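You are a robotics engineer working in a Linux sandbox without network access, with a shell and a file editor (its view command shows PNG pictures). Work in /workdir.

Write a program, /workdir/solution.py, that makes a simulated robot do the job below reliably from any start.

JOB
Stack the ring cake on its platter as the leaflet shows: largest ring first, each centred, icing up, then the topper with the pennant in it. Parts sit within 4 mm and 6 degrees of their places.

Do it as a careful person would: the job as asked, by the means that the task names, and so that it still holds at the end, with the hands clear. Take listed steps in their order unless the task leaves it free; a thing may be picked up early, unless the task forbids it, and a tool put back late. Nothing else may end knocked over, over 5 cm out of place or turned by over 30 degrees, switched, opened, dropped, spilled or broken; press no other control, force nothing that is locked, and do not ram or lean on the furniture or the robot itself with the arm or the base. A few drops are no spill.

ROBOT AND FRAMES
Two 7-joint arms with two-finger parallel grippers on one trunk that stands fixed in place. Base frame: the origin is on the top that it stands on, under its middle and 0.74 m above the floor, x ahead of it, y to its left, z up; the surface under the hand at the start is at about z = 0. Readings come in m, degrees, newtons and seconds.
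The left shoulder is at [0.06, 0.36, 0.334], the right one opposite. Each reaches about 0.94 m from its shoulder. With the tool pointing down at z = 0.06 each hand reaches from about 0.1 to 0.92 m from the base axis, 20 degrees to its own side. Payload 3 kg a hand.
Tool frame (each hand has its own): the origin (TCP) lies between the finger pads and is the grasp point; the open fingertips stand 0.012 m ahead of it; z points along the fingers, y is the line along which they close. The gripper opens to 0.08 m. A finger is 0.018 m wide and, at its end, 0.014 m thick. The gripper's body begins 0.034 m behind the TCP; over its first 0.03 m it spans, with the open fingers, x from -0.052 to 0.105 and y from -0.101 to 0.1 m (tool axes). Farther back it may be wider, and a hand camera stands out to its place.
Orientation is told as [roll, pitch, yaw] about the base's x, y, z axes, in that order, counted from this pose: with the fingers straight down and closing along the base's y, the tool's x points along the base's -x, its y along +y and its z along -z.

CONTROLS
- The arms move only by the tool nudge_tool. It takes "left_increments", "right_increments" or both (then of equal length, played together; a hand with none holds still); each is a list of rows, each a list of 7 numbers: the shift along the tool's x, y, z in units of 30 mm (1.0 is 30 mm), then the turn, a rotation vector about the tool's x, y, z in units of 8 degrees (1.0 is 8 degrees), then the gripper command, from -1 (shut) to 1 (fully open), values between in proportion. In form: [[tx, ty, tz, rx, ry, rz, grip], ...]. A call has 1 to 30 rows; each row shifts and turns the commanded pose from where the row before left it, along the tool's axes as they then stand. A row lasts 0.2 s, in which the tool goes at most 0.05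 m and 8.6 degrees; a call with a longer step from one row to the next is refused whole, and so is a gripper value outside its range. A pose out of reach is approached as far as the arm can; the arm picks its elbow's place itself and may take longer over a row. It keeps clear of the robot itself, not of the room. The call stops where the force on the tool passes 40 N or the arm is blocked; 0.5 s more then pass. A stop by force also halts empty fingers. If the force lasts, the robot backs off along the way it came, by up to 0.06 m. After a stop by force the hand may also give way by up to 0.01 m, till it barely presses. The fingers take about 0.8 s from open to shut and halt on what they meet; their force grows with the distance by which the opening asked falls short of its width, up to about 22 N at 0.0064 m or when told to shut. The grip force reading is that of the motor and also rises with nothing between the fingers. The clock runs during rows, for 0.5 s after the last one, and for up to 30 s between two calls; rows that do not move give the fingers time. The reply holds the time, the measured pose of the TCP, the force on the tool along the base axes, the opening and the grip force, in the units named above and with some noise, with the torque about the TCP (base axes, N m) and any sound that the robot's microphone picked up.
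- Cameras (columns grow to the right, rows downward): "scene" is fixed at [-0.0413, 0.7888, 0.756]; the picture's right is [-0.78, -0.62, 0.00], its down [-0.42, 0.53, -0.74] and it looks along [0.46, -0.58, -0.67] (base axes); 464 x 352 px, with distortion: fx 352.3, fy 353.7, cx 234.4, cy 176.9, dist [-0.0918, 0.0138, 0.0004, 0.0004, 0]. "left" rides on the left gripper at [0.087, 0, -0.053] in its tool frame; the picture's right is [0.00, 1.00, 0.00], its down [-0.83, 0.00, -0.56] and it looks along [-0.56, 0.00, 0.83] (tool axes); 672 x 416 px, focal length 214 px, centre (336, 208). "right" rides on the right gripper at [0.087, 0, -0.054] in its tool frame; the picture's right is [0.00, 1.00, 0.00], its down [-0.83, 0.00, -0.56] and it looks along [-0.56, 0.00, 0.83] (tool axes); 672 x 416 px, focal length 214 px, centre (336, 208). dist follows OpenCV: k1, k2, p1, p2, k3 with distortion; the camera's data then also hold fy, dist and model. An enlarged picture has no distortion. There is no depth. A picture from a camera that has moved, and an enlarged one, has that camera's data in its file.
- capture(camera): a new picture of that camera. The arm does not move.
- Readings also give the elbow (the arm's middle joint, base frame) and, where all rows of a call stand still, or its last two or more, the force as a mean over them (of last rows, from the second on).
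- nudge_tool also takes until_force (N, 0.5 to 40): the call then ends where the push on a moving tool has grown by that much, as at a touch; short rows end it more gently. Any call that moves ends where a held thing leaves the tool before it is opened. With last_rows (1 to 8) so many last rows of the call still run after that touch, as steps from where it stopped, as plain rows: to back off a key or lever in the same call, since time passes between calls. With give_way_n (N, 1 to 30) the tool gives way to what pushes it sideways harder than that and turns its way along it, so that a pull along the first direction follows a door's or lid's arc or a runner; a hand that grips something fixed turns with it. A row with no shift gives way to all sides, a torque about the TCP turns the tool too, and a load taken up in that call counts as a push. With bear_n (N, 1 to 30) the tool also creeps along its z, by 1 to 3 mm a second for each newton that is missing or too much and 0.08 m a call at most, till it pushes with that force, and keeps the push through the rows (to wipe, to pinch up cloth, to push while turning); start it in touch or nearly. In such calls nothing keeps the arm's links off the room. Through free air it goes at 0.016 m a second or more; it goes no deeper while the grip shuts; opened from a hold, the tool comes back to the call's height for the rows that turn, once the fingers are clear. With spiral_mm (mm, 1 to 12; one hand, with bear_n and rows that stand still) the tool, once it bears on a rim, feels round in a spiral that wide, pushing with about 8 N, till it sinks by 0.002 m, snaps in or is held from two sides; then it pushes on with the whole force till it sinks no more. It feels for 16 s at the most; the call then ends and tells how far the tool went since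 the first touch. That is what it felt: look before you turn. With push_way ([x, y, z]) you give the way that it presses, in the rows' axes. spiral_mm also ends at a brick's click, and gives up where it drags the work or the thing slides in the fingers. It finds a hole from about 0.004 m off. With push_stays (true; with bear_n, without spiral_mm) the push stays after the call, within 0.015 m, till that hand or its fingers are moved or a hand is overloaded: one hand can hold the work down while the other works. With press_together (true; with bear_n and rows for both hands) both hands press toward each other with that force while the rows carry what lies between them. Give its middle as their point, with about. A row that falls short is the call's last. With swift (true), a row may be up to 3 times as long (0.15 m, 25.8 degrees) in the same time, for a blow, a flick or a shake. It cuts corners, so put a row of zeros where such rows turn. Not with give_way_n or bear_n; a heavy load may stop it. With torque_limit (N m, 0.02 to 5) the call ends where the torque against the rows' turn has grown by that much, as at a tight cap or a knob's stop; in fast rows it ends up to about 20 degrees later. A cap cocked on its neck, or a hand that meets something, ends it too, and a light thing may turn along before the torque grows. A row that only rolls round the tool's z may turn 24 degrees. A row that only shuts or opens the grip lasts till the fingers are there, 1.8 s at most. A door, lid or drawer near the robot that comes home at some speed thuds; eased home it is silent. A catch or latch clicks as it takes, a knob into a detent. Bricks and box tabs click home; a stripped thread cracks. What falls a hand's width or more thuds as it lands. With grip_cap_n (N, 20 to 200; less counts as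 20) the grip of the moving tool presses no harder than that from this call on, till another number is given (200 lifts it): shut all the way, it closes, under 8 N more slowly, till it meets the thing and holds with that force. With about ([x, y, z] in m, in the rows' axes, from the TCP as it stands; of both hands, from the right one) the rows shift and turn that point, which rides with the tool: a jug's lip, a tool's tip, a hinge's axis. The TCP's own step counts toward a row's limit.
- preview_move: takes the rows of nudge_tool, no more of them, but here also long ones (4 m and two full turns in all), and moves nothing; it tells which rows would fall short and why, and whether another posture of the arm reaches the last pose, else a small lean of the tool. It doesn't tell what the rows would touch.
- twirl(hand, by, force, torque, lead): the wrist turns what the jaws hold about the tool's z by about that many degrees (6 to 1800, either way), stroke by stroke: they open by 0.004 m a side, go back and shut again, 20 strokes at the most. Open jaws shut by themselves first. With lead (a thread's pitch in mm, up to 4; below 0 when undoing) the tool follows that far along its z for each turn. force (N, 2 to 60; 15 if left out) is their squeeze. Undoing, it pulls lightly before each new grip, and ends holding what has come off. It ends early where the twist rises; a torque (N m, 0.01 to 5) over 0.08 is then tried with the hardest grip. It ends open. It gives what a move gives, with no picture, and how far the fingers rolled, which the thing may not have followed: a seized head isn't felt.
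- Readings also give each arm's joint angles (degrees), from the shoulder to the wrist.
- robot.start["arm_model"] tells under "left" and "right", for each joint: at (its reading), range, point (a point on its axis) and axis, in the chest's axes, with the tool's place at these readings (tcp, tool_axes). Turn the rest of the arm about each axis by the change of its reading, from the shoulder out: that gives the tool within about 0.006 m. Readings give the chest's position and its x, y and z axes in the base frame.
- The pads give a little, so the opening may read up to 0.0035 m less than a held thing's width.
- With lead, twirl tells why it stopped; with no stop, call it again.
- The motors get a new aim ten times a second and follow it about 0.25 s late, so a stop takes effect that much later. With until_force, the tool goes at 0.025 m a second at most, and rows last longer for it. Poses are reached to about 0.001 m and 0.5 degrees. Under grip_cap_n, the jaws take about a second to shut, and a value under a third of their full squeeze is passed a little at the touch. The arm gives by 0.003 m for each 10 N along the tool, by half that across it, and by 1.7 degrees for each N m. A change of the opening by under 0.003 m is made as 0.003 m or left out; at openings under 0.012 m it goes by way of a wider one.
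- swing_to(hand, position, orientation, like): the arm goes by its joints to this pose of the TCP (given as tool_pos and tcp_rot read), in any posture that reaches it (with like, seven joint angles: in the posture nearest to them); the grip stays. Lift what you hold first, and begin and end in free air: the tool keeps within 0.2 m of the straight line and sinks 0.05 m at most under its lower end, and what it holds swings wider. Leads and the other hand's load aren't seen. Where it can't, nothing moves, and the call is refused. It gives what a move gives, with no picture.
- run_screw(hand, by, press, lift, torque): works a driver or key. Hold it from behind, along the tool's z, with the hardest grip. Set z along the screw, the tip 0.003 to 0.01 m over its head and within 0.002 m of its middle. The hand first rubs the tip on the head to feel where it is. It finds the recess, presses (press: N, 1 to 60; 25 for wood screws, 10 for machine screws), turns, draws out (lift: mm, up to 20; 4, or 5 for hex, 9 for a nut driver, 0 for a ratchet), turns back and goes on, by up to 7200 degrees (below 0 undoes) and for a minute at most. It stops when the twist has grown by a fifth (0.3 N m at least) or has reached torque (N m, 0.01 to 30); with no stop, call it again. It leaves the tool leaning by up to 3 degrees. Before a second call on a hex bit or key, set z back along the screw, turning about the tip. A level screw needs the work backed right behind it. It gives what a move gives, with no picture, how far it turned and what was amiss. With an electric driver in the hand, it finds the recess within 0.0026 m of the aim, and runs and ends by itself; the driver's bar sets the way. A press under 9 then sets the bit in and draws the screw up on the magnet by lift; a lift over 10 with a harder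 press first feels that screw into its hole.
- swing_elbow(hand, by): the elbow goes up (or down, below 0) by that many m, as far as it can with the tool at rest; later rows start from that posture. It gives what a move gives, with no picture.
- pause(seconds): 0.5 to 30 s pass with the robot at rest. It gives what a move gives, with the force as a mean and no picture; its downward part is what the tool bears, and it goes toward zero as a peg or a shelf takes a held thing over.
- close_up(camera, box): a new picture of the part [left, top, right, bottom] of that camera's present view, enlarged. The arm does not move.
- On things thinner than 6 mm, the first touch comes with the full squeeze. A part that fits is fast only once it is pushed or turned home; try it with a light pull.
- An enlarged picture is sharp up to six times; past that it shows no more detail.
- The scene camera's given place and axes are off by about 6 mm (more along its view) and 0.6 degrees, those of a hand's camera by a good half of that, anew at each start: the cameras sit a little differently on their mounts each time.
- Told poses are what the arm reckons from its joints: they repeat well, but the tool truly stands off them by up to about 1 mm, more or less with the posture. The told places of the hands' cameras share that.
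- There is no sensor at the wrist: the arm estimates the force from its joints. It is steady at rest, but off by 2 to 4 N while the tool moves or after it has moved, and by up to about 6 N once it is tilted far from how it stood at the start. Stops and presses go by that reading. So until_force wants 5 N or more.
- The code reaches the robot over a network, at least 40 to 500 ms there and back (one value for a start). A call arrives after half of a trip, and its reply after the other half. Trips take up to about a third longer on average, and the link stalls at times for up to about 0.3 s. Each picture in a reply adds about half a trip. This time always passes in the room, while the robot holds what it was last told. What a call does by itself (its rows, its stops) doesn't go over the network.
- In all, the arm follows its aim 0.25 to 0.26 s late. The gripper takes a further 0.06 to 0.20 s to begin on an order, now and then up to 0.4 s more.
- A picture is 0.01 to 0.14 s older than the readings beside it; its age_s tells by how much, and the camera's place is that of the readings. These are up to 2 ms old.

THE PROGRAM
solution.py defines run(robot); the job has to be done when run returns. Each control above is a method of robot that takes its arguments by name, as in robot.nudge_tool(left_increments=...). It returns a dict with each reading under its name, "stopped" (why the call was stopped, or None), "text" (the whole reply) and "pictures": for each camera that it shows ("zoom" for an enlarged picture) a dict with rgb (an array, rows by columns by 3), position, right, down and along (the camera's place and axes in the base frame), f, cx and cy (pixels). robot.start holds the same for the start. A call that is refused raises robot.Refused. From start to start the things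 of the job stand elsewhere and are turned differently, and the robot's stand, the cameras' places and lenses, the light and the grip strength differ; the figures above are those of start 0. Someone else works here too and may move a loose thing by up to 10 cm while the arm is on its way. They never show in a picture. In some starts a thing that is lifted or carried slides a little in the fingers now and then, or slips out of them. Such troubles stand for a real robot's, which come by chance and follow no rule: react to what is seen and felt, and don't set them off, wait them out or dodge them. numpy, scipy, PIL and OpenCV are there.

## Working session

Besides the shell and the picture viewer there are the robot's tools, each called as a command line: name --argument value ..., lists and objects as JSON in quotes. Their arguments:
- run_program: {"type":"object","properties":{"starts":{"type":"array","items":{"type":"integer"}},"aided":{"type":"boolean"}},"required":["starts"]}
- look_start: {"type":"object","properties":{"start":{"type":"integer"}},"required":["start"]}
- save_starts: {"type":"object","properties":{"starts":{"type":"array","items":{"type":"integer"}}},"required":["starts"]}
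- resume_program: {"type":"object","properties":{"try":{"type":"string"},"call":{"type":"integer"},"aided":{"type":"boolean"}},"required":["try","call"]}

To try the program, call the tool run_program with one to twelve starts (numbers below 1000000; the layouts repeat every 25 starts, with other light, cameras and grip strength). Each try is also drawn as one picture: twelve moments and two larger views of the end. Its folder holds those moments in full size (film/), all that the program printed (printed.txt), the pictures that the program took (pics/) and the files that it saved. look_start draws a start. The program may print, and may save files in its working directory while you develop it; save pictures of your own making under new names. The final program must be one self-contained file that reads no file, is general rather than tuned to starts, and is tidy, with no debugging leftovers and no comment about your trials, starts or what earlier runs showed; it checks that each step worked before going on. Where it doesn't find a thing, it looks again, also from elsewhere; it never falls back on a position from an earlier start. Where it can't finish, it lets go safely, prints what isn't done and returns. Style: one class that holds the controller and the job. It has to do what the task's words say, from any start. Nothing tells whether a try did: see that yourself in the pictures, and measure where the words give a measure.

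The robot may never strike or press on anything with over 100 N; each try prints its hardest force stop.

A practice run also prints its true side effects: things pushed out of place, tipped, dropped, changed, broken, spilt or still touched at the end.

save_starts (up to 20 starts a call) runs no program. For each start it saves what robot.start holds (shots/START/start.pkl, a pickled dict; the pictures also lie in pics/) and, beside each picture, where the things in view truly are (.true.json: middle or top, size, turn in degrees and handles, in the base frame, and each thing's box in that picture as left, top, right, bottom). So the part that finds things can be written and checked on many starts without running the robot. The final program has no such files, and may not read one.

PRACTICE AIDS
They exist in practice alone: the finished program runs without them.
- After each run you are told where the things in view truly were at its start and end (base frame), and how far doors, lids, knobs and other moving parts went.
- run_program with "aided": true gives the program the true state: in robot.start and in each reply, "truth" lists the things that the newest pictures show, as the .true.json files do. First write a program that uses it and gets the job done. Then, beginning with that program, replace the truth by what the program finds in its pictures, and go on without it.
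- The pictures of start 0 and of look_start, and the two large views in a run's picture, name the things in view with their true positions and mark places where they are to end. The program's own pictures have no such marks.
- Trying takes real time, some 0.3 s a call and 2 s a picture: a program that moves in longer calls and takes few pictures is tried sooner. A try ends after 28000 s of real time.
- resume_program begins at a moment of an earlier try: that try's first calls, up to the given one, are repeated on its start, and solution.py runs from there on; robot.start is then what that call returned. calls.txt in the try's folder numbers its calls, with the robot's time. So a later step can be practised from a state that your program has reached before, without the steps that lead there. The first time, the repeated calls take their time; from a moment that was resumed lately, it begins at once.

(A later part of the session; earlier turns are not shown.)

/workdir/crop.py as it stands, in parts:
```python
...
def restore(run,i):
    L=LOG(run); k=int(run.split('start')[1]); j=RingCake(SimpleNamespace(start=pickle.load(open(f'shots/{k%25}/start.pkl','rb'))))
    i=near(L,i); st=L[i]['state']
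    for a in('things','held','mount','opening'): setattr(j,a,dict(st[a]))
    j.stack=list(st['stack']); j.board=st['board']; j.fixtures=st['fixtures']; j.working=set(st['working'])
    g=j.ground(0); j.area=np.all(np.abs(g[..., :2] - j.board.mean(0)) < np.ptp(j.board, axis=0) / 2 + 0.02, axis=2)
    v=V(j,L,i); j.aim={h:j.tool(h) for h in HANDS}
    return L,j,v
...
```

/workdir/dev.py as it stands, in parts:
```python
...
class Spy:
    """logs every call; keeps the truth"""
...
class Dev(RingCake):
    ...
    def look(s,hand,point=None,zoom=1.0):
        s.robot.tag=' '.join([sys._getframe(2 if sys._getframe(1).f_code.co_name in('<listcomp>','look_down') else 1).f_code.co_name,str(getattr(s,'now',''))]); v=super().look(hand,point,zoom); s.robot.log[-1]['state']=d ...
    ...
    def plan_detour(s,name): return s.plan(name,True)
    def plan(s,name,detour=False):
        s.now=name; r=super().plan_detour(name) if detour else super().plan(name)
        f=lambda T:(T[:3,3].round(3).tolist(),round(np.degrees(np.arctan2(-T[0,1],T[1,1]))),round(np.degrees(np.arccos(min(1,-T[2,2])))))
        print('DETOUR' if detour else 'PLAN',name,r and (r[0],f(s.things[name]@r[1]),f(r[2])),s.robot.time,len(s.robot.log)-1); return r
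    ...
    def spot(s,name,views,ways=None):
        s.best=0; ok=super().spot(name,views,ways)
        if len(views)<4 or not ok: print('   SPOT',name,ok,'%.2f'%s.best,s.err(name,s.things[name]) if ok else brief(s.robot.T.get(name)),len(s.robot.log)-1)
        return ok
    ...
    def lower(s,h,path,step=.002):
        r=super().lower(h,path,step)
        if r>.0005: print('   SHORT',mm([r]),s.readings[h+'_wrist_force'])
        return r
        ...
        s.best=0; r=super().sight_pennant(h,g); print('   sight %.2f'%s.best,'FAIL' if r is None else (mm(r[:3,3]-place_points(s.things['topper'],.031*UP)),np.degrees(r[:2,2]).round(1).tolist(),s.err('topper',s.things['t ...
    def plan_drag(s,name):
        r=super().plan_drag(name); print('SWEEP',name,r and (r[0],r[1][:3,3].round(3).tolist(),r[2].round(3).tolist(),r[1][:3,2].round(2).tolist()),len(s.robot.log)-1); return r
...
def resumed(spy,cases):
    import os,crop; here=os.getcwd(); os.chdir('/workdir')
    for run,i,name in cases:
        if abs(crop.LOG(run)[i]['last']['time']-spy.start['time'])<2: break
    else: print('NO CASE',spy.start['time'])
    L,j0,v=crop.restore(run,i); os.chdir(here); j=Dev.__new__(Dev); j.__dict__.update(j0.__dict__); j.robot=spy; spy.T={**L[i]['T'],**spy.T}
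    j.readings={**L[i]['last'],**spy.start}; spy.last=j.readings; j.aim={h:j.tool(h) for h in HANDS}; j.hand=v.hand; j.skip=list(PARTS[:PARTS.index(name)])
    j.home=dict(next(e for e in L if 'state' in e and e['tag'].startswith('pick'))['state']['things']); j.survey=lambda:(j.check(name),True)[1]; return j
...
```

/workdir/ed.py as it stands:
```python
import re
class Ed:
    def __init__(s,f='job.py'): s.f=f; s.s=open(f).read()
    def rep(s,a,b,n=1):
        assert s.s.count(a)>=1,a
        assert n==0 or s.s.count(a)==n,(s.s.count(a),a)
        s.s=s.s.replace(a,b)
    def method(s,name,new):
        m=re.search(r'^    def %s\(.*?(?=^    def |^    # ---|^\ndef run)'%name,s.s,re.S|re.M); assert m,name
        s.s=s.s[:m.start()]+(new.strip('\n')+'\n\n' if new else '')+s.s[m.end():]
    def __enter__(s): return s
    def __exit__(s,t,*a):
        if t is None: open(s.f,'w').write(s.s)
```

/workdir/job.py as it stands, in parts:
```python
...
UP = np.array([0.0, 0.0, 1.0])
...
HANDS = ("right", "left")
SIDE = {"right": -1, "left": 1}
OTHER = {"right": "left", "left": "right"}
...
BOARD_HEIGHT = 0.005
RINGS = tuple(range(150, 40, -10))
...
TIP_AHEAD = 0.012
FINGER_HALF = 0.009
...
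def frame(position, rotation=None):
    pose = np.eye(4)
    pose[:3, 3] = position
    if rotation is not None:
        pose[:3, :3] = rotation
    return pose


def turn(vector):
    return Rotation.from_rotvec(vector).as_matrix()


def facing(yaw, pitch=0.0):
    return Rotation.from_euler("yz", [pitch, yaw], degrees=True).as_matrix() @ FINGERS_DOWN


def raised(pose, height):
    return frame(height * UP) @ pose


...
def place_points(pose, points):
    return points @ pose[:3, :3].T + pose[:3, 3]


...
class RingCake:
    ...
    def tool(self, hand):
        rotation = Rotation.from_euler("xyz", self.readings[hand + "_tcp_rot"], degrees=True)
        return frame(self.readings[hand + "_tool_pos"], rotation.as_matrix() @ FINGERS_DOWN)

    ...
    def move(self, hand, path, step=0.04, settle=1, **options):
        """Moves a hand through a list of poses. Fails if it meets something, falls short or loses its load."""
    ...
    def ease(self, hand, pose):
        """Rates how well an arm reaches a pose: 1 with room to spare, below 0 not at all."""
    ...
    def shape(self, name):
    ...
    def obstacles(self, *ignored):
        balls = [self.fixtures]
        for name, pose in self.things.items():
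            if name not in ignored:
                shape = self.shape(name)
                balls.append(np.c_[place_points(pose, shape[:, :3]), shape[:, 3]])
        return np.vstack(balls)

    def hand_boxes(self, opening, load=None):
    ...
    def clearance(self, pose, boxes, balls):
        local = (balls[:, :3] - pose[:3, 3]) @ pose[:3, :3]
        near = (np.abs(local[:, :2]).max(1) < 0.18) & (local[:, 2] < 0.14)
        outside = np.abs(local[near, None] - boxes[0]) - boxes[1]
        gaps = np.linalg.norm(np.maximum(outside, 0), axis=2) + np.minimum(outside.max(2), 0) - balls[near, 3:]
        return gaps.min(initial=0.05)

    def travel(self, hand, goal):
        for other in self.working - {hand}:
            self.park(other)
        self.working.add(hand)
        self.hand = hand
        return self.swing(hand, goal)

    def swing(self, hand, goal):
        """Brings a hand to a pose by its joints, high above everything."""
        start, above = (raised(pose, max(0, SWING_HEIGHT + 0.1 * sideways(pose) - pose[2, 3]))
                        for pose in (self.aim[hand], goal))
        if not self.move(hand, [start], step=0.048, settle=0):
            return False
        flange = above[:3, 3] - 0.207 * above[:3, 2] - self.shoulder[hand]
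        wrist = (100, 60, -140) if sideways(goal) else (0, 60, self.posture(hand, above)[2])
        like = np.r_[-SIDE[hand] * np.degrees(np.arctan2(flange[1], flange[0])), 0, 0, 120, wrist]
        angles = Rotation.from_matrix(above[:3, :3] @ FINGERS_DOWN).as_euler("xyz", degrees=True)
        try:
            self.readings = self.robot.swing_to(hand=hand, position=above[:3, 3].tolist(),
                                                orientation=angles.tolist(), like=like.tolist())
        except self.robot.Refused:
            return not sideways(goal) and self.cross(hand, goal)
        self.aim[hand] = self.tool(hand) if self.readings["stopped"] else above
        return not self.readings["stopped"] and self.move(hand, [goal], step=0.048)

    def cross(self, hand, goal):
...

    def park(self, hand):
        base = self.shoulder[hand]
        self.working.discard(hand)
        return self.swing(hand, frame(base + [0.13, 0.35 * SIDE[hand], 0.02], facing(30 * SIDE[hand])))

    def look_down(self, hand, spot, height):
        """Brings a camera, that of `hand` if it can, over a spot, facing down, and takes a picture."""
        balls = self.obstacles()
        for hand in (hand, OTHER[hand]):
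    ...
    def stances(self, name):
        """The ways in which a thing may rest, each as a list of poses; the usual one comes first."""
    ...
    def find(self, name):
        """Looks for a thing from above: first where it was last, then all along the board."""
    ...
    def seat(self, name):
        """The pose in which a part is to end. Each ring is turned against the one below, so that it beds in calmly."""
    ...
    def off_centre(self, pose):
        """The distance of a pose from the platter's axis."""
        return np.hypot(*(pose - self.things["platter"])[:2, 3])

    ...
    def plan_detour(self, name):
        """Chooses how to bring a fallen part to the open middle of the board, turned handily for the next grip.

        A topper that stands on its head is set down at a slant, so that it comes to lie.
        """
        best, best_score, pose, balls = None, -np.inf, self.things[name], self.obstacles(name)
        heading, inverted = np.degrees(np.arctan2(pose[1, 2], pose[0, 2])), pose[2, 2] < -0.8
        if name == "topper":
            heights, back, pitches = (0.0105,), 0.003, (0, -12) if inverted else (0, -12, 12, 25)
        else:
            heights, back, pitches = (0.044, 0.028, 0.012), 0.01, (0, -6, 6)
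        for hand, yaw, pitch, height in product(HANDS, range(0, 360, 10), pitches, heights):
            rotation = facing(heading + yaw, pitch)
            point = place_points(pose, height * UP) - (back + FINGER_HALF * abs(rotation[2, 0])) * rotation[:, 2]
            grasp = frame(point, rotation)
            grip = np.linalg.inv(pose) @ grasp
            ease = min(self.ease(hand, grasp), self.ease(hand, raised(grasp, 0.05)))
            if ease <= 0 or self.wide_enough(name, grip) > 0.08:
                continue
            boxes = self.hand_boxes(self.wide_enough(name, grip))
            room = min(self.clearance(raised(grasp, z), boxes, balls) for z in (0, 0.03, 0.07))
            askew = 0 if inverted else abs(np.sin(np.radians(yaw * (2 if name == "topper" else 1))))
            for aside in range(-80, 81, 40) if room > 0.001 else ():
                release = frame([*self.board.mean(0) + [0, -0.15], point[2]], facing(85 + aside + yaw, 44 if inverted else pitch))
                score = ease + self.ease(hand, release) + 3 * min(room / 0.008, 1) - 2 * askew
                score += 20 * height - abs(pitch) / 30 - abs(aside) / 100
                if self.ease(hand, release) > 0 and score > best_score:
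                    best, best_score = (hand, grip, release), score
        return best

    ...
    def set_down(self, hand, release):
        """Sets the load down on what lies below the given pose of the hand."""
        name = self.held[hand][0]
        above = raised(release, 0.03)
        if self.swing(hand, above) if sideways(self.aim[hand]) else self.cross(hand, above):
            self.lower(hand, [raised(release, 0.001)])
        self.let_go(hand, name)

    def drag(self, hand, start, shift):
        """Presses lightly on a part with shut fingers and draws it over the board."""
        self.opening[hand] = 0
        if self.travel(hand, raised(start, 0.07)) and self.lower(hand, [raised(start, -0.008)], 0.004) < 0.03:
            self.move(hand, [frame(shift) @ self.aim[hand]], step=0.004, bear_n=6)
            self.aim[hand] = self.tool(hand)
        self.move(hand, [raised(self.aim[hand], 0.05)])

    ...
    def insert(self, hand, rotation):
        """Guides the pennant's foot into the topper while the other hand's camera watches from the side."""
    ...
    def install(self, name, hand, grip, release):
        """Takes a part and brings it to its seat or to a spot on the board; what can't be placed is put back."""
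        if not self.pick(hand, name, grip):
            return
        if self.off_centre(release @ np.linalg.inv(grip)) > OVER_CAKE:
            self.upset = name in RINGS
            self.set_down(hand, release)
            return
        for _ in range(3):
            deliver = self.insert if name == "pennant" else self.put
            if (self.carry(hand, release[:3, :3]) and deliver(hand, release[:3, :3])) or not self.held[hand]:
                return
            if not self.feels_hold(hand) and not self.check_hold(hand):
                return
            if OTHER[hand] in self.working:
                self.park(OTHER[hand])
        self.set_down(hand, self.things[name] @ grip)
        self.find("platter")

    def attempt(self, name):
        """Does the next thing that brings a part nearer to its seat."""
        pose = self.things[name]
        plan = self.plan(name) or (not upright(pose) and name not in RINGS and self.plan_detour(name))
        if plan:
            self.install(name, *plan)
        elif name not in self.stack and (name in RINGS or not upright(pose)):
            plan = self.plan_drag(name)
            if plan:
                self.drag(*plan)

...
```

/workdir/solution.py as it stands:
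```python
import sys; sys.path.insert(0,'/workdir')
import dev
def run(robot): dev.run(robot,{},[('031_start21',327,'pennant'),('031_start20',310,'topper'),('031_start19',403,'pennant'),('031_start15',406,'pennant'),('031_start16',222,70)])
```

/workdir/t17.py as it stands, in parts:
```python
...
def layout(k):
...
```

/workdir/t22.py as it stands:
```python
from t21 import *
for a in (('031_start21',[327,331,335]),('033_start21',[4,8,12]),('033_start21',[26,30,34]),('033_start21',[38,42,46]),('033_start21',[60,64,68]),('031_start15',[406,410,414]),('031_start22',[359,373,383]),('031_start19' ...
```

resume_program --try "031_start21" --call 327 --aided true

```text
start 21: the program ran to its end; ended at 769 s after 135 calls; force stops 0; side effects: none; picture: runs/035_start21/film.png
truly, at the start (base frame, m): almond cake ring middle [0.44, -0.205, 0.012], turned -90.0 degrees; almond cake ring middle [0.445, -0.025, 0.012], turned -90.0 degrees; almond cake ring middle [0.45, 0.495, 0.012], turned -90.0 degrees; almond cake ring middle [0.285, 0.055, 0.012], turned -90.0 degrees; almond cake ring middle [0.31, 0.435, 0.012], turned -90.0 degrees; almond cake ring middle [0.295, -0.09, 0.012], turned -90.0 degrees; almond cake ring middle [0.29, -0.225, 0.012], turned -90.0 degrees; almond cake ring middle [0.47, 0.12, 0.012], turned -90.0 degrees; almond cake ring middle [0.465, 0.36, 0.012], turned -90.0 degrees; almond cake ring middle [0.33, 0.548, 0.012], turned -90.0 degrees; almond cake ring middle [0.44, -0.205, 0.012], turned -90.0 degrees; striped cake topper middle [0.485, 0.275, 0.029], turned -90.0 degrees; cake pennant middle [0.485, 0.19, 0.046], turned -90.0 degrees; ring cake leaflet middle [0.63, 0.145, 0.133], turned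 -90.0 degrees; cake platter middle [0.3, 0.25, 0.015], turned -90.0 degrees; yellow t-shirt middle [0.356, -0.375, 0.045], its own corners (two of the hem, then the upper outer ends) [[0.354, -0.438, 0.007], [0.351, -0.386, 0.006], [0.452, -0.319, 0.006], [0.273, -0.424, 0.006]], the middle of its top edge [0.38, -0.322, 0.021], 16% lying open
truly, at the end (base frame, m): almond cake ring middle [0.296, 0.249, 0.032], turned 15.0 degrees; almond cake ring middle [0.295, 0.25, 0.045], turned -69.0 degrees; almond cake ring middle [0.293, 0.249, 0.058], turned -135.0 degrees; almond cake ring middle [0.294, 0.252, 0.071], turned -90.0 degrees; almond cake ring middle [0.293, 0.25, 0.084], turned -134.0 degrees; almond cake ring middle [0.293, 0.252, 0.097], turned -79.0 degrees; almond cake ring middle [0.293, 0.252, 0.11], turned 85.0 degrees; almond cake ring middle [0.294, 0.254, 0.123], turned -79.0 degrees; almond cake ring middle [0.293, 0.251, 0.136], turned -95.0 degrees; almond cake ring middle [0.293, 0.253, 0.149], turned -139.0 degrees; almond cake ring middle [0.293, 0.254, 0.162], turned -65.0 degrees; striped cake topper middle [0.293, 0.254, 0.178], turned -76.0 degrees; cake pennant middle [0.275, 0.244, 0.215], turned -149.0 degrees
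```

```bash
cd /workdir; d=$(ls -d runs/*_start21 | tail -1); cut -c1-165 $d/out.txt | grep -v "^PLAN.*None\|^DETOUR.*None" | head -42
```

```text
   SPOT pennant True 0.87 FALLEN mid [0.373, 0.183, 0.005] tilt 89 head -118 | [0.374, 0.185, 0.018] tilt 90 yaw -31.0 4
   SPOT pennant True 0.74 FALLEN mid [0.369, 0.187, 0.015] tilt 80 head -113 | [0.374, 0.185, 0.018] tilt 90 yaw -31.0 12
   check pennant FAIL 69.7,-18.8,-158.0 true 74.0,-46.5,-23.0 90 492.5
SWEEP pennant None 12
   SPOT pennant True 0.90 FALLEN mid [0.373, 0.184, 0.008] tilt 87 head -118 | [0.374, 0.185, 0.018] tilt 90 yaw -31.0 16
   SPOT pennant True 0.70 FALLEN mid [0.372, 0.185, 0.014] tilt 82 head -118 | [0.374, 0.185, 0.018] tilt 90 yaw -31.0 24
   check pennant FAIL 76.2,-20.8,-157.0 true 74.0,-46.5,-23.0 90 518.6
SWEEP pennant ('right', [0.365, 0.164, 0.028], [0.069, -0.04, 0.0], [-0.13, 0.11, -0.98]) 24
   ! 545.9 nudge_tool stopped in row 19 (right hand): the force on the tool changed by as much as was asked; the commanded pose now  None 
   SHORT 13.2 [-1.4, -1.0, 1.3]
   MOVED pennant [0.374, 0.184, 0.019] [0.379, 0.18, 0.018] tilt 90 nudge_tool 550.6 L [0.1901, 0.71, 0.3542] R [0.4317, 0.1268, 0.0186]
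   REFUSED swing_to {'hand': 'left', 'position': [0.39378741957484886, 0.1696687568585511, 0.32], 'orientation': [-6.3611093629270335e-15, 20.000000000000004, -75.00
   ! 559.5 nudge_tool None None ['left hand out of reach, approached as far as the arm can: row 18 (row 18: the arm would meet the other arm; short by 0.033 m and 7.
   SPOT pennant True 0.96 FALLEN mid [0.381, 0.176, -0.0] tilt 93 head -125 | [0.379, 0.18, 0.018] tilt 90 yaw -35.0 41
   SPOT pennant True 0.81 FALLEN mid [0.379, 0.181, 0.019] tilt 91 head -125 | [0.379, 0.18, 0.018] tilt 90 yaw -35.0 51
   check pennant FAIL 89.7,-27.5,-144.1 true 77.0,-50.5,-23.0 90 589.8
SWEEP pennant ('right', [0.368, 0.16, 0.029], [0.04, -0.069, 0.0], [-0.03, 0.17, -0.98]) 51
   MOVED pennant [0.379, 0.18, 0.018] [0.388, 0.17, 0.007] tilt 89 nudge_tool 618.2 L [0.1902, 0.7104, 0.3543] R [0.3688, 0.1598, 0.0232]
   ! 618.2 nudge_tool stopped in row 21 (right hand): the force on the tool changed by as much as was asked; the commanded pose now  None 
   SHORT 1.9 [0.4, 0.0, 0.8]
   MOVED pennant [0.388, 0.17, 0.007] [0.396, 0.16, 0.007] tilt 89 nudge_tool 623.0 L [0.1902, 0.7104, 0.3544] R [0.4084, 0.0933, 0.0186]
   SPOT pennant True 1.00 FALLEN mid [0.395, 0.16, 0.005] tilt 92 head -140 | [0.396, 0.16, 0.007] tilt 89 yaw -50.0 65
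   SPOT pennant True 0.94 FALLEN mid [0.396, 0.161, 0.007] tilt 90 head -140 | [0.396, 0.16, 0.007] tilt 89 yaw -50.0 73
   check pennant FAIL 115.1,-49.6,-164.0 true 94.0,-69.5,-25.0 89 646.6
DETOUR pennant ('right', ([0.408, 0.195, 0.02], -180, 6), ([0.355, -0.004, 0.02], 45, 6)) 646.6 73
   see pennant 0.98 FALLEN mid [0.397, 0.161, 0.008] tilt 89 head -140 | [0.396, 0.16, 0.007] tilt 89 yaw -50.0 
   see pennant 0.99 FALLEN mid [0.397, 0.161, 0.008] tilt 89 head -140 | [0.396, 0.16, 0.007] tilt 89 yaw -50.0 
   grip 0.0 0.0063 25.4 z 0.0183 
   MOVED 150 [0.304, 0.248, 0.032] [0.299, 0.253, 0.035] tilt 3 nudge_tool 681.8 L [0.1897, 0.7101, 0.3542] R [0.4096, 0.1945, 0.0482]
   MOVED 140 [0.303, 0.249, 0.045] [0.298, 0.254, 0.048] tilt 3 nudge_tool 681.8 L [0.1897, 0.7101, 0.3542] R [0.4096, 0.1945, 0.0482]
   MOVED 130 [0.301, 0.249, 0.058] [0.296, 0.254, 0.061] tilt 3 nudge_tool 681.8 L [0.1897, 0.7101, 0.3542] R [0.4096, 0.1945, 0.0482]
   MOVED 120 [0.302, 0.251, 0.071] [0.296, 0.256, 0.074] tilt 3 nudge_tool 681.8 L [0.1897, 0.7101, 0.3542] R [0.4096, 0.1945, 0.0482]
   MOVED 110 [0.302, 0.248, 0.084] [0.295, 0.254, 0.087] tilt 3 nudge_tool 681.8 L [0.1897, 0.7101, 0.3542] R [0.4096, 0.1945, 0.0482]
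   MOVED 100 [0.301, 0.251, 0.097] [0.295, 0.256, 0.1] tilt 3 nudge_tool 681.8 L [0.1897, 0.7101, 0.3542] R [0.4096, 0.1945, 0.0482]
   MOVED 90 [0.301, 0.249, 0.11] [0.294, 0.256, 0.113] tilt 3 nudge_tool 681.8 L [0.1897, 0.7101, 0.3542] R [0.4096, 0.1945, 0.0482]
   MOVED 80 [0.303, 0.251, 0.123] [0.295, 0.258, 0.126] tilt 3 nudge_tool 681.8 L [0.1897, 0.7101, 0.3542] R [0.4096, 0.1945, 0.0482]
   MOVED 70 [0.302, 0.249, 0.136] [0.294, 0.256, 0.139] tilt 3 nudge_tool 681.8 L [0.1897, 0.7101, 0.3542] R [0.4096, 0.1945, 0.0482]
   MOVED 60 [0.302, 0.25, 0.149] [0.293, 0.257, 0.152] tilt 3 nudge_tool 681.8 L [0.1897, 0.7101, 0.3542] R [0.4096, 0.1945, 0.0482]
   MOVED 50 [0.302, 0.251, 0.162] [0.293, 0.258, 0.165] tilt 3 nudge_tool 681.8 L [0.1897, 0.7101, 0.3542] R [0.4096, 0.1945, 0.0482]
   MOVED topper [0.303, 0.251, 0.178] [0.293, 0.259, 0.181] tilt 3 nudge_tool 681.8 L [0.1897, 0.7101, 0.3542] R [0.4096, 0.1945, 0.0482]
   MOVED platter [0.302, 0.249, 0.016] [0.297, 0.255, 0.019] tilt 3 nudge_tool 681.8 L [0.1897, 0.7101, 0.3542] R [0.4096, 0.1945, 0.0482]
   MOVED 150 [0.299, 0.253, 0.035] [0.296, 0.249, 0.032] tilt 0 nudge_tool 686.6 L [0.1897, 0.71, 0.3543] R [0.3548, -0.0037, 0.0502]
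```

```bash
cd /workdir; cat > exp4.py <<'EOF'
from dev import *
def run(robot):
    sys.stdout=open('out.txt','w',buffering=1); spy=Spy(robot); j=resumed(spy,[('031_start22',383,'pennant')]); spy.held='pennant'; h='right'
    def state():
        t=spy.T['pennant']; y=np.radians(t['yaw']); f=np.array([np.cos(y),np.sin(y),0]); return np.array(t['centre']),f,t
    j.find('pennant'); p0=j.things['pennant']; c,f,t=state(); sgn=np.sign(np.cross(f,p0[:3,2])[2]); print(t,p0[:3,1],p0[:3,2])
    for what,out,z,pitch,force,rel,way in (('flag',.018,.064,0,6,0,1),('flag',.018,.064,0,6,90,-1),('flag',.018,.064,0,14,0,1),('stick',0,.045,0,6,0,-1),('stick',0,.045,-10,6,0,1),('stick',0,.03,-20,6,0,-1),('knob',0,.082,-10,6,0,1),('flag',.018,.064,-10,3,0,-1)):
        c,f,t=state(); a=sgn*np.cross(UP,f); spot=c-.0185*f+out*f+(z-.0425)*a; spot[2]=.008
        hd=np.degrees(np.arctan2(f[1],f[0]))+180+rel
        h,R=max(((hh,facing(hd,pitch)) for hh in HANDS),key=lambda q:j.ease(q[0],frame(spot,q[1])))
        start=frame(spot-TIP_AHEAD*R[:,2],R); j.opening[h]=0
        if not j.travel(h,raised(start,.02)): print('no travel'); continue
        j.lower(h,[raised(start,-.008)],.004); z0=j.tool(h)[2,3]
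        j.move(h,[frame(.04*way*f)@j.aim[h]],step=.004,bear_n=force); z1=j.tool(h)[2,3]; j.aim[h]=j.tool(h); j.move(h,[raised(j.aim[h],.06)]); j.look(h)
        c2,f2,t2=state(); print(what,pitch,force,rel,way,'z',round(z0,4),round(z1,4),'moved',round(1000*(c2-c)@f*way),round(1000*(c2-c)@a),'yaw',t2['yaw']-t['yaw'])
EOF
cp solution.py stub_resume.py; printf "import sys; sys.path.insert(0,'/workdir')\nfrom exp4 import run\n" > solution.py
```

```text
(no output)
```

resume_program --try "031_start22" --call 383 --aided true

```text
start 22: the program ran to its end; ended at 818 s after 76 calls; force stops 1, the hardest at 40 N; side effects: none; picture: runs/036_start22/film.png
truly, at the start (base frame, m): almond cake ring middle [0.44, -0.205, 0.012], turned -90.0 degrees; almond cake ring middle [0.445, -0.025, 0.012], turned -90.0 degrees; almond cake ring middle [0.45, 0.495, 0.012], turned -90.0 degrees; almond cake ring middle [0.285, 0.055, 0.012], turned -90.0 degrees; almond cake ring middle [0.31, 0.435, 0.012], turned -90.0 degrees; almond cake ring middle [0.295, -0.09, 0.012], turned -90.0 degrees; almond cake ring middle [0.47, 0.12, 0.012], turned -90.0 degrees; almond cake ring middle [0.465, 0.36, 0.012], turned -90.0 degrees; almond cake ring middle [0.33, 0.548, 0.012], turned -90.0 degrees; almond cake ring middle [0.44, -0.205, 0.012], turned -90.0 degrees; striped cake topper middle [0.485, 0.275, 0.029], turned -90.0 degrees; cake pennant middle [0.485, 0.19, 0.046], turned -90.0 degrees; ring cake leaflet middle [0.63, 0.145, 0.133], turned -90.0 degrees; cake platter middle [0.3, 0.25, 0.015], turned -90.0 degrees; pastry board middle [0.36, 0.145, 0.013], turned -90.0 degrees
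truly, at the end (base frame, m): almond cake ring middle [0.3, 0.251, 0.032], turned 10.0 degrees; almond cake ring middle [0.3, 0.251, 0.045], turned -66.0 degrees; almond cake ring middle [0.3, 0.249, 0.058], turned -130.0 degrees; almond cake ring middle [0.299, 0.251, 0.071], turned -85.0 degrees; almond cake ring middle [0.301, 0.249, 0.084], turned -130.0 degrees; almond cake ring middle [0.3, 0.252, 0.097], turned -65.0 degrees; almond cake ring middle [0.3, 0.252, 0.11], turned -60.0 degrees; almond cake ring middle [0.301, 0.252, 0.123], turned -75.0 degrees; almond cake ring middle [0.3, 0.25, 0.136], turned -90.0 degrees; almond cake ring middle [0.3, 0.251, 0.149], turned -135.0 degrees; almond cake ring middle [0.295, 0.273, 0.162], turned -70.0 degrees; striped cake topper middle [0.295, 0.274, 0.178], turned -70.0 degrees; cake pennant middle [0.447, 0.11, 0.007], turned -33.0 degrees; pastry board middle [0.36, 0.145, 0.013], turned -90.0 degrees; ring cake leaflet middle [0.63, 0.145, 0.133], turned -90.0 degrees; cake platter middle [0.3, 0.25, 0.015], turned -90.0 degrees
```

```bash
cd /workdir; d=$(ls -d runs/*_start22 | tail -1); cut -c1-200 $d/out.txt | grep -v "^   " | head -20
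```

```text
{'name': 'cake pennant', 'centre': [0.439, 0.113, 0.007], 'size': [0.046, 0.009, 0.084], 'yaw': -35.0, 'tilt': 89, 'foot_top_z': [0.0, 0.015]} [-0.82077026  0.56855882  0.05547121] [0.56998117 0.82155
flag 0 6 0 1 z 0.0216 0.0193 moved 17 1 yaw 1.0
flag 0 6 90 -1 z 0.0216 0.0212 moved 38 1 yaw 1.0
flag 0 14 0 1 z 0.0215 0.0174 moved 2 -1 yaw 0.0
stick 0 6 0 -1 z 0.0245 0.0175 moved -1 1 yaw 0.0
stick -10 6 0 1 z 0.0244 0.0204 moved 23 1 yaw -1.0
stick -20 6 0 -1 z 0.0236 0.021 moved 49 -2 yaw 184.0
knob -10 6 0 1 z 0.0232 0.0184 moved 1 1 yaw 0.0
flag -10 3 0 -1 z 0.0233 0.0242 moved 54 1 yaw -183.0
```

```bash
cd /workdir; cp stub_resume.py solution.py; grep -n "MOVED\|force on the tool passed\|blocked\|REFUSED\|40 N\|^flag\|^stick\|^knob" runs/036_start22/out.txt | cut -c1-210 | head -24
```

```text
6:flag 0 6 0 1 z 0.0216 0.0193 moved 17 1 yaw 1.0
9:flag 0 6 90 -1 z 0.0216 0.0212 moved 38 1 yaw 1.0
12:   ! 745.7 nudge_tool stopped in row 11 (right hand): the force on the tool passed its limit at 40 N (the readings are from after th None 
13:flag 0 14 0 1 z 0.0215 0.0174 moved 2 -1 yaw 0.0
16:stick 0 6 0 -1 z 0.0245 0.0175 moved -1 1 yaw 0.0
19:stick -10 6 0 1 z 0.0244 0.0204 moved 23 1 yaw -1.0
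22:stick -20 6 0 -1 z 0.0236 0.021 moved 49 -2 yaw 184.0
23:   MOVED topper [0.301, 0.25, 0.178] [0.301, 0.253, 0.178] tilt 0 nudge_tool 799.7 L [0.3968, 0.0954, 0.0232] R [0.1902, -0.7101, 0.3539]
26:   MOVED 50 [0.301, 0.252, 0.162] [0.295, 0.272, 0.162] tilt 3 nudge_tool 802.8 L [0.3643, 0.1142, 0.0184] R [0.1902, -0.7101, 0.3538]
27:   MOVED topper [0.301, 0.253, 0.178] [0.295, 0.275, 0.179] tilt 7 nudge_tool 802.8 L [0.3643, 0.1142, 0.0184] R [0.1902, -0.7101, 0.3538]
28:knob -10 6 0 1 z 0.0232 0.0184 moved 1 1 yaw 0.0
31:flag -10 3 0 -1 z 0.0233 0.0242 moved 54 1 yaw -183.0
```

```bash
cd /workdir; cat > e.py <<'EOF'
from ed import Ed
with Ed() as e:
    e.method('plan_drag','''
    def plan_sweep(self, name):
        """Chooses a hand and a level stroke of its shut fingertips that pushes a part into the open."""
        best, best_score, pose = None, -np.inf, self.things[name]
        middle = place_points(pose, (0.042 if name == "pennant" else 0.01) * UP)
        boxes, balls, others = self.hand_boxes(0), self.obstacles(), self.obstacles(name)
        offsets = sorted(np.arange(-0.027, 0.028, 0.003), key=abs)
        for heading, yaw, pitch in product(range(0, 360, 10), range(0, 360, 90), (0, -16)):
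            way, aside = facing(heading).T[:2]
            rotation = facing(heading + yaw, pitch)
            tip = np.r_[middle[:2], BOARD_HEIGHT + FINGER_HALF * abs(rotation[2, 0])]
            for offset in offsets:
                stroke = [frame(tip + along * way + offset * aside - TIP_AHEAD * rotation[:, 2], rotation)
                          for along in np.linspace(-0.065, 0.035, 5)]
                if all(self.clearance(place, boxes, others) > 0.002 for place in stroke) and all(
                        self.clearance(raised(stroke[0], z), boxes, balls) > 0.002 for z in (0, 0.03, 0.07)):
                    break
            else:
                continue
            pushed = self.hand_boxes(0, (name, np.linalg.inv(stroke[1]) @ pose))
            freed = min(self.clearance(place, pushed, others) for place in stroke[3:])
            for hand in HANDS:
                ease = min(self.ease(hand, stroke[0]), self.ease(hand, stroke[-1]))
                score = ease + min(freed / 0.01, 1) - 200 * abs(offset) - 3 * way @ pose[:3, 2] * (name == "pennant")
                score -= 10 * np.linalg.norm(stroke[-1][:2, 3] - self.board.mean(0))
                if ease > 0 and freed > -0.002 and score > best_score:
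                    best, best_score = (hand, stroke[0], 0.1 * way), score
        return best
''')
    e.method('drag','''
    def sweep(self, hand, start, stroke):
        """Feels for the board with shut fingers and strokes gently along it, just clear of it."""
        self.opening[hand] = 0
        if self.travel(hand, raised(start, 0.07)) and self.lower(hand, [raised(start, -0.003)], 0.004) < 0.006:
            self.move(hand, [raised(self.aim[hand], 0.0015)])
            self.move(hand, [frame(stroke) @ self.aim[hand]], step=0.004, until_force=7)
        self.move(hand, [raised(self.aim[hand], 0.05)])
''')
    e.rep("self.plan_drag(name)","self.plan_sweep(name)"); e.rep("self.drag(*plan)","self.sweep(*plan)")
    e.rep('''            askew = 0 if inverted else abs(np.sin(np.radians(yaw * (2 if name == "topper" else 1))))
''','''            askew = 0 if inverted else (yaw / period + 0.5) % 1 - 0.5
            squared = frame(point, turn(np.radians(askew * period) * UP)) @ frame(-point) @ pose
            loaded = self.hand_boxes(0, (name, np.linalg.inv(grasp) @ squared))
            room = min(room, self.clearance(grasp, loaded, balls) + 0.002)
''')
    e.rep("- 2 * askew","- 4 * abs(askew)")
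    e.rep('''heights, back, pitches = (0.0105,), 0.003, (0, -12) if''','''heights, back, period, pitches = (0.0105,), 0.003, 90, (0, -12) if''')
    e.rep('''heights, back, pitches = (0.044, 0.028, 0.012), 0.01, (0, -6, 6)''','''heights, back, period, pitches = (0.044, 0.028, 0.012), 0.01, 180, (0, -6, 6)''')
    e.rep('''        A topper that stands on its head is set down at a slant, so that it comes to lie.
''','''        A part that is pinched askew swings square to the jaws, and needs room for that. A topper that stands
        on its head is set down at a slant, so that it comes to lie.
''')
with Ed('dev.py') as e:
    e.rep("plan_drag","plan_sweep",2)
EOF
python e.py; cat > t23.py <<'EOF'
from t17 import *
from multiprocessing import Pool
import sys
name=sys.argv[1]
def one(seed):
    rng=np.random.default_rng(seed); j,dy=layout(0); j.stack=list(RINGS)
    for r in RINGS: j.things[r]=j.seat(r)
    if name=='pennant': j.things['topper']=j.seat('topper'); j.stack.append('topper')
    S=j.stances(name)[1]; B=j.obstacles(name)
    while 1:
        p=frame([rng.uniform(.2,.52),rng.uniform(.08,.4),0])@S[rng.integers(len(S))]; sh=j.shape(name); P=place_points(p,sh[:,:3])
        if (np.linalg.norm(P[:,None]-B[:,:3],axis=2)-B[:,3]-sh[:,3:]).min()>-.001 and j.off_centre(p)>.08: break
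    j.things[name]=p; t=time.time()
    r='P' if j.plan(name) else 'D' if j.plan_detour(name) else 'S' if j.plan_sweep(name) else '#'
    return r,P.mean(0)[:2].round(2).tolist(),time.time()-t
with Pool(2) as p: R=p.map(one,range(int(sys.argv[2])))
print({k:sum(r[0]==k for r in R) for k in 'PDS#'},max(r[2] for r in R)); print([r[1] for r in R if r[0]=='#'])
EOF
python t23.py pennant 70; python t23.py topper 50; python - <<'EOF'
from crop import *
for run,idx,name in (('031_start21',[327,331,335],'pennant'),('033_start21',[4,8,12],'pennant'),('033_start21',[26,30,34],'pennant'),('033_start21',[60,64,68],'pennant'),('031_start15',[406,410,414],'pennant')):
    vs=[restore(run,i)[2] for i in idx]; L,j,v=restore(run,idx[0]); j.spot(name,vs); p=j.things[name]
    r=j.plan_sweep(name); print(bool(j.plan_detour(name)),p[:3,2].round(2),r and (r[0],r[1][:3,3].round(3),r[2].round(3),r[1][:3,2].round(2),np.linalg.inv(p)[1]@r[1]@[0,0,.012,1]))
EOF
```

```text
{'P': 12, 'D': 47, 'S': 5, '#': 6} 5.550905227661133
[[0.25, 0.39], [0.17, 0.38], [0.22, 0.41], [0.16, 0.31], [0.17, 0.27], [0.22, 0.37]]
{'P': 10, 'D': 35, 'S': 1, '#': 4} 3.8982646465301514
[[0.51, 0.24], [0.21, 0.36], [0.21, 0.36], [0.46, 0.24]]
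False [-0.48 -0.88  0.03] ('right', array([0.324, 0.134, 0.019]), array([0.077, 0.064, 0.   ]), array([-0.18,  0.21, -0.96]), np.float64(-0.004957364997951035))
False [-0.46 -0.87  0.15] ('right', array([0.323, 0.134, 0.019]), array([0.077, 0.064, 0.   ]), array([-0.18,  0.21, -0.96]), np.float64(-0.002785903212565207))
False [-0.39 -0.9   0.19] ('right', array([0.322, 0.132, 0.019]), array([0.077, 0.064, 0.   ]), array([-0.18,  0.21, -0.96]), np.float64(-0.002523800900035575))
False [-0.69 -0.72  0.01] ('right', array([0.341, 0.136, 0.019]), array([0.064, 0.077, 0.   ]), array([-0.21,  0.18, -0.96]), np.float64(-0.010211750035247014))
False [-0.79 -0.61  0.  ] ('right', array([0.306, 0.083, 0.019]), array([0.087, 0.05 , 0.   ]), array([-0.14,  0.24, -0.96]), np.float64(0.0022142356347101006))
```

resume_program --try "031_start21" --call 327 --aided true

```text
start 21: the program ran to its end; ended at 1225 s after 431 calls; force stops 1, the hardest at 40 N; side effects: none; picture: runs/037_start21/film.png
truly, at the start (base frame, m): almond cake ring middle [0.44, -0.205, 0.012], turned -90.0 degrees; almond cake ring middle [0.445, -0.025, 0.012], turned -90.0 degrees; almond cake ring middle [0.45, 0.495, 0.012], turned -90.0 degrees; almond cake ring middle [0.285, 0.055, 0.012], turned -90.0 degrees; almond cake ring middle [0.31, 0.435, 0.012], turned -90.0 degrees; almond cake ring middle [0.295, -0.09, 0.012], turned -90.0 degrees; almond cake ring middle [0.29, -0.225, 0.012], turned -90.0 degrees; almond cake ring middle [0.47, 0.12, 0.012], turned -90.0 degrees; almond cake ring middle [0.465, 0.36, 0.012], turned -90.0 degrees; almond cake ring middle [0.33, 0.548, 0.012], turned -90.0 degrees; almond cake ring middle [0.44, -0.205,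 0.012], turned -90.0 degrees; striped cake topper middle [0.485, 0.275, 0.029], turned -90.0 degrees; cake pennant middle [0.485, 0.19, 0.046], turned -90.0 degrees; ring cake leaflet middle [0.63, 0.145, 0.133], turned -90.0 degrees; cake platter middle [0.3, 0.25, 0.015], turned -90.0 degrees; yellow t-shirt middle [0.356, -0.375, 0.045], its own corners (two of the hem, then the upper outer ends) [[0.354, -0.438, 0.007], [0.351, -0.386, 0.006], [0.452, -0.319, 0.006], [0.273, -0.424, 0.006]], the middle of its top edge [0.38, -0.322, 0.021], 16% lying open
truly, at the end (base frame, m): almond cake ring middle [0.301, 0.249, 0.032], turned 20.0 degrees; almond cake ring middle [0.301, 0.25, 0.045], turned -65.0 degrees; almond cake ring middle [0.299, 0.25, 0.058], turned -130.0 degrees; almond cake ring middle [0.3, 0.251, 0.071], turned -85.0 degrees; almond cake ring middle [0.3, 0.249, 0.084], turned -130.0 degrees; almond cake ring middle [0.3, 0.251, 0.097], turned -75.0 degrees; almond cake ring middle [0.3, 0.249, 0.11], turned 90.0 degrees; almond cake ring middle [0.302, 0.251, 0.123], turned -75.0 degrees; almond cake ring middle [0.301, 0.248, 0.136], turned -90.0 degrees; almond cake ring middle [0.303, 0.249, 0.148], turned -135.0 degrees; almond cake ring middle [0.307, 0.248, 0.161], turned -63.0 degrees; striped cake topper middle [0.312, 0.246, 0.184], turned -98.0 degrees; cake pennant middle [0.376, -0.006, 0.007], turned -6.0 degrees
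```

resume_program --try "031_start19" --call 403 --aided true

```text
start 19: the program ran to its end; ended at 977 s after 96 calls; force stops 1, the hardest at 40 N; side effects: none; picture: runs/038_start19/film.png
truly, at the start (base frame, m): almond cake ring middle [0.44, -0.205, 0.012], turned -90.0 degrees; almond cake ring middle [0.445, -0.025, 0.012], turned -90.0 degrees; almond cake ring middle [0.45, 0.495, 0.012], turned -90.0 degrees; almond cake ring middle [0.285, 0.055, 0.012], turned -90.0 degrees; almond cake ring middle [0.31, 0.435, 0.012], turned -90.0 degrees; almond cake ring middle [0.295, -0.09, 0.012], turned -90.0 degrees; almond cake ring middle [0.29, -0.225, 0.012], turned -90.0 degrees; almond cake ring middle [0.47, 0.12, 0.012], turned -90.0 degrees; almond cake ring middle [0.465, 0.36, 0.012], turned -90.0 degrees; almond cake ring middle [0.33, 0.548, 0.012], turned -90.0 degrees; almond cake ring middle [0.44, -0.205, 0.012], turned -90.0 degrees; striped cake topper middle [0.485, 0.275, 0.029], turned -90.0 degrees; cake pennant middle [0.485, 0.19, 0.046], turned -90.0 degrees; ring cake leaflet middle [0.63, 0.145, 0.133], turned -90.0 degrees; cake platter middle [0.3, 0.25, 0.015], turned -90.0 degrees; pastry board middle [0.36, 0.145, 0.013], turned -90.0 degrees
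truly, at the end (base frame, m): almond cake ring middle [0.301, 0.251, 0.032], turned 10.0 degrees; almond cake ring middle [0.3, 0.25, 0.045], turned -65.0 degrees; almond cake ring middle [0.3, 0.25, 0.058], turned -130.0 degrees; almond cake ring middle [0.3, 0.251, 0.071], turned -85.0 degrees; almond cake ring middle [0.301, 0.25, 0.084], turned -130.0 degrees; almond cake ring middle [0.3, 0.252, 0.097], turned -75.0 degrees; almond cake ring middle [0.301, 0.252, 0.11], turned -60.0 degrees; almond cake ring middle [0.302, 0.252, 0.123], turned -75.0 degrees; almond cake ring middle [0.301, 0.25, 0.136], turned -90.0 degrees; almond cake ring middle [0.301, 0.251, 0.149], turned -135.0 degrees; almond cake ring middle [0.301, 0.252, 0.162], turned -31.0 degrees; striped cake topper middle [0.301, 0.252, 0.178], turned -63.0 degrees; cake pennant middle [0.283, 0.241, 0.215], turned -148.0 degrees
```

```bash
cd /workdir; for k in 21 19; do d=$(ls -d runs/*_start$k | tail -1); echo $d; cut -c1-150 $d/out.txt | grep -v "^PLAN.*None\|^DETOUR.*None\|SPOT.*True\|^   see\|MOVED [0-9]\|as was asked" | head -26; tail -1 $d/out.txt; done
```

```text
runs/037_start21
   check pennant FAIL 69.5,-18.7,-158.5 true 74.0,-46.5,-23.0 90 491.4
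SWEEP pennant ('right', [0.322, 0.133, 0.019], [0.077, 0.064, 0.0], [-0.18, 0.21, -0.96]) 12
   SHORT 3.1 [-0.7, 1.3, 0.2]
   MOVED pennant [0.374, 0.185, 0.018] [0.417, 0.228, 0.007] tilt 89 nudge_tool 526.9 L [0.1902, 0.7101, 0.3541] R [0.399, 0.1965, 0.0215]
   check pennant FAIL 121.4,22.6,-164.4 true 117.0,-3.5,-25.0 89 550.6
SWEEP pennant ('right', [0.393, 0.174, 0.019], [0.017, 0.098, 0.0], [-0.27, 0.05, -0.96]) 35
   SHORT 3.2 [0.2, 1.6, 0.6]
   MOVED pennant [0.417, 0.228, 0.007] [0.415, 0.256, 0.007] tilt 89 nudge_tool 583.5 L [0.19, 0.7106, 0.354] R [0.4012, 0.2121, 0.0213]
   check pennant FAIL 105.8,49.8,-164.2 true 115.0,23.5,-25.0 89 606.6
SWEEP pennant ('right', [0.406, 0.196, 0.019], [0.0, 0.1, 0.0], [-0.28, 0.0, -0.96]) 58
   SHORT 3.3 [-3.1, 0.7, 0.1]
   MOVED pennant [0.415, 0.255, 0.007] [0.412, 0.267, 0.007] tilt 89 nudge_tool 640.8 L [0.1901, 0.7104, 0.3539] R [0.4068, 0.2251, 0.0215]
   check pennant FAIL 96.5,60.1,-164.9 true 112.0,35.5,-25.0 89 665.0
SWEEP pennant ('right', [0.406, 0.205, 0.019], [0.0, 0.1, 0.0], [-0.28, 0.0, -0.96]) 81
   SHORT 3.3 [-2.0, -0.2, -1.0]
   MOVED pennant [0.412, 0.267, 0.007] [0.41, 0.274, 0.007] tilt 89 nudge_tool 702.7 L [0.1898, 0.7102, 0.3539] R [0.4061, 0.2323, 0.022]
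   check pennant FAIL 92.6,67.0,-165.0 true 110.0,42.5,-25.0 89 727.3
SWEEP pennant ('right', [0.404, 0.212, 0.019], [0.0, 0.1, 0.0], [-0.28, 0.0, -0.96]) 104
   SHORT 3.3 [-1.1, 1.8, -0.2]
   MOVED pennant [0.41, 0.274, 0.007] [0.412, 0.367, 0.007] tilt 89 nudge_tool 763.5 L [0.1899, 0.7102, 0.3541] R [0.4033, 0.3121, 0.021]
   ! 766.5 nudge_tool None None ['right hand out of reach, approached as far as the arm can: row 6 (row 6: the arm is stretched; short by 0.011 m and 
   REFUSED swing_to {'hand': 'left', 'position': [0.42554371687782794, 0.2638497595150499, 0.32], 'orientation': [0.0, 20.000000000000004, -59.9999999
   ! 771.0 nudge_tool stopped in row 10 (right hand): the force on the tool passed its limit at 40 N (the readings are from after th None ['left hand 
   ! 778.5 nudge_tool None None ['right hand out of reach, approached as far as the arm can: row 1 (row 1: the arm is stretched; short by 0.004 m and 
   REFUSED swing_to {'hand': 'right', 'position': [0.41164918328991923, 0.42617763437913814, 0.32], 'orientation': [0.0, 19.99999999999999, -120.00000
   ! 791.1 nudge_tool None None ['right hand out of reach, approached as far as the arm can: row 4 (row 4: the arm is stretched; short by 0.013 m and 
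END 150:1,-1 140:1,0 130:-1,0 120:0,1 110:0,-1 100:0,1 90:0,-1 80:2,1 70:1,-2 60:3,-1 50:7,-2 topper:12,-4/36 pennant:76,-238/89 1224.4
runs/038_start19
   check pennant FAIL 94.4,-24.4,-144.9 true 76.0,-45.5,-19.0 88 757.9
SWEEP pennant ('right', [0.339, 0.136, 0.019], [0.064, 0.077, 0.0], [-0.21, 0.18, -0.96]) 12
   ! 791.7 nudge_tool stopped in row 20 (right hand): the force on the tool passed its limit at 40 N (the readings are from after th None 
   SHORT 3.0 [0.0, -1.7, 1.0]
   MOVED pennant [0.376, 0.186, 0.021] [0.436, 0.241, 0.007] tilt 89 nudge_tool 799.2 L [0.1901, 0.7098, 0.3538] R [0.4037, 0.2124, 0.0217]
   check pennant FAIL 151.6,31.8,-163.8 true 136.0,9.5,-25.0 89 828.7
DETOUR pennant ('left', ([0.422, 0.254, 0.02], 45, 6), ([0.361, -0.007, 0.02], -95, 6)) 828.7 35
   SHORT 2.5 [-0.5, -1.2, 1.0]
   grip 0.0 0.0046 24.7 z 0.0185 
   check pennant FAIL 55.9,-299.6,-165.8 true 42.0,-235.5,-25.0 89 901.7
PLAN pennant ('right', ([0.361, -0.001, 0.02], 85, 15), ([0.307, 0.242, 0.22], 120, 75)) 901.7 64
   SHORT 4.2 [-0.4, -2.2, 2.8]
   grip 0.0 0.0044 25.2 z 0.0215 
   sight 0.97 ('0.1,0.2,23.1', [-0.2, -1.0], '0.5,0.8,0.2')
   sight 0.92 ('0.4,0.0,3.4', [0.4, -0.2], '0.5,0.9,0.0')
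   sight 0.80 ('0.1,-0.6,-26.0', [-2.4, -0.7], '0.4,1.1,-0.0')
   check pennant  0.1,-0.6,0.0 true -17.0,9.5,147.0 3 959.6
The cake is stacked, with topper and pennant.
END 150:1,1 140:0,0 130:0,0 120:0,1 110:1,0 100:0,2 90:1,2 80:2,2 70:1,0 60:1,1 50:1,2 topper:1,2 pennant:-17,10/3 975.9
END 150:1,1 140:0,0 130:0,0 120:0,1 110:1,0 100:0,2 90:1,2 80:2,2 70:1,0 60:1,1 50:1,2 topper:1,2 pennant:-17,10/3 975.9
```

```bash
cd /workdir; cat > e.py <<'EOF'
from ed import Ed
with Ed() as e:
    e.method('travel','''
    def travel(self, hand, goal):
        """Brings a hand to a pose, once the other one is out of the way."""
        if OTHER[hand] in self.working and not self.park(OTHER[hand]):
            return False
        self.working.add(hand)
        self.hand = hand
        return self.swing(hand, goal)
''')
    e.rep('''        if not self.move(hand, [start], step=0.048, settle=0):
            return False
''','''        self.move(hand, [start], step=0.048, settle=0)
        if self.aim[hand][2, 3] < start[2, 3] - 0.04:
            return False
''')
    e.method('park','''
    def park(self, hand):
        """Puts a hand out of the way, beside its shoulder."""
        parked = self.swing(hand, frame(self.shoulder[hand] + [0.13, 0.35 * SIDE[hand], 0.02], facing(30 * SIDE[hand])))
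        if parked:
            self.working.discard(hand)
        return parked
''')
    e.rep('''        if self.travel(hand, raised(start, 0.07)) and self.lower(hand, [raised(start, -0.003)], 0.004) < 0.006:
            self.move''','''        if self.travel(hand, raised(start, 0.07)) and self.lower(hand, [raised(start, 0.004)], 0.004) < 0.002:
            self.lower(hand, [raised(start, -0.003)], 0.001)
            self.move''')
    e.rep('''        self.set_down(hand, self.things[name] @ grip)
        self.find("platter")
''','''        self.set_down(hand, self.things[name] @ grip)
        self.find("platter")
        self.upset = True
''')
EOF
python e.py; cat > solution.py <<'EOF'
import sys; sys.path.insert(0,'/workdir')
import dev
def run(robot): dev.run(robot,{70:.7,60:.7,50:.7})
EOF
```

```text
(no output)
```

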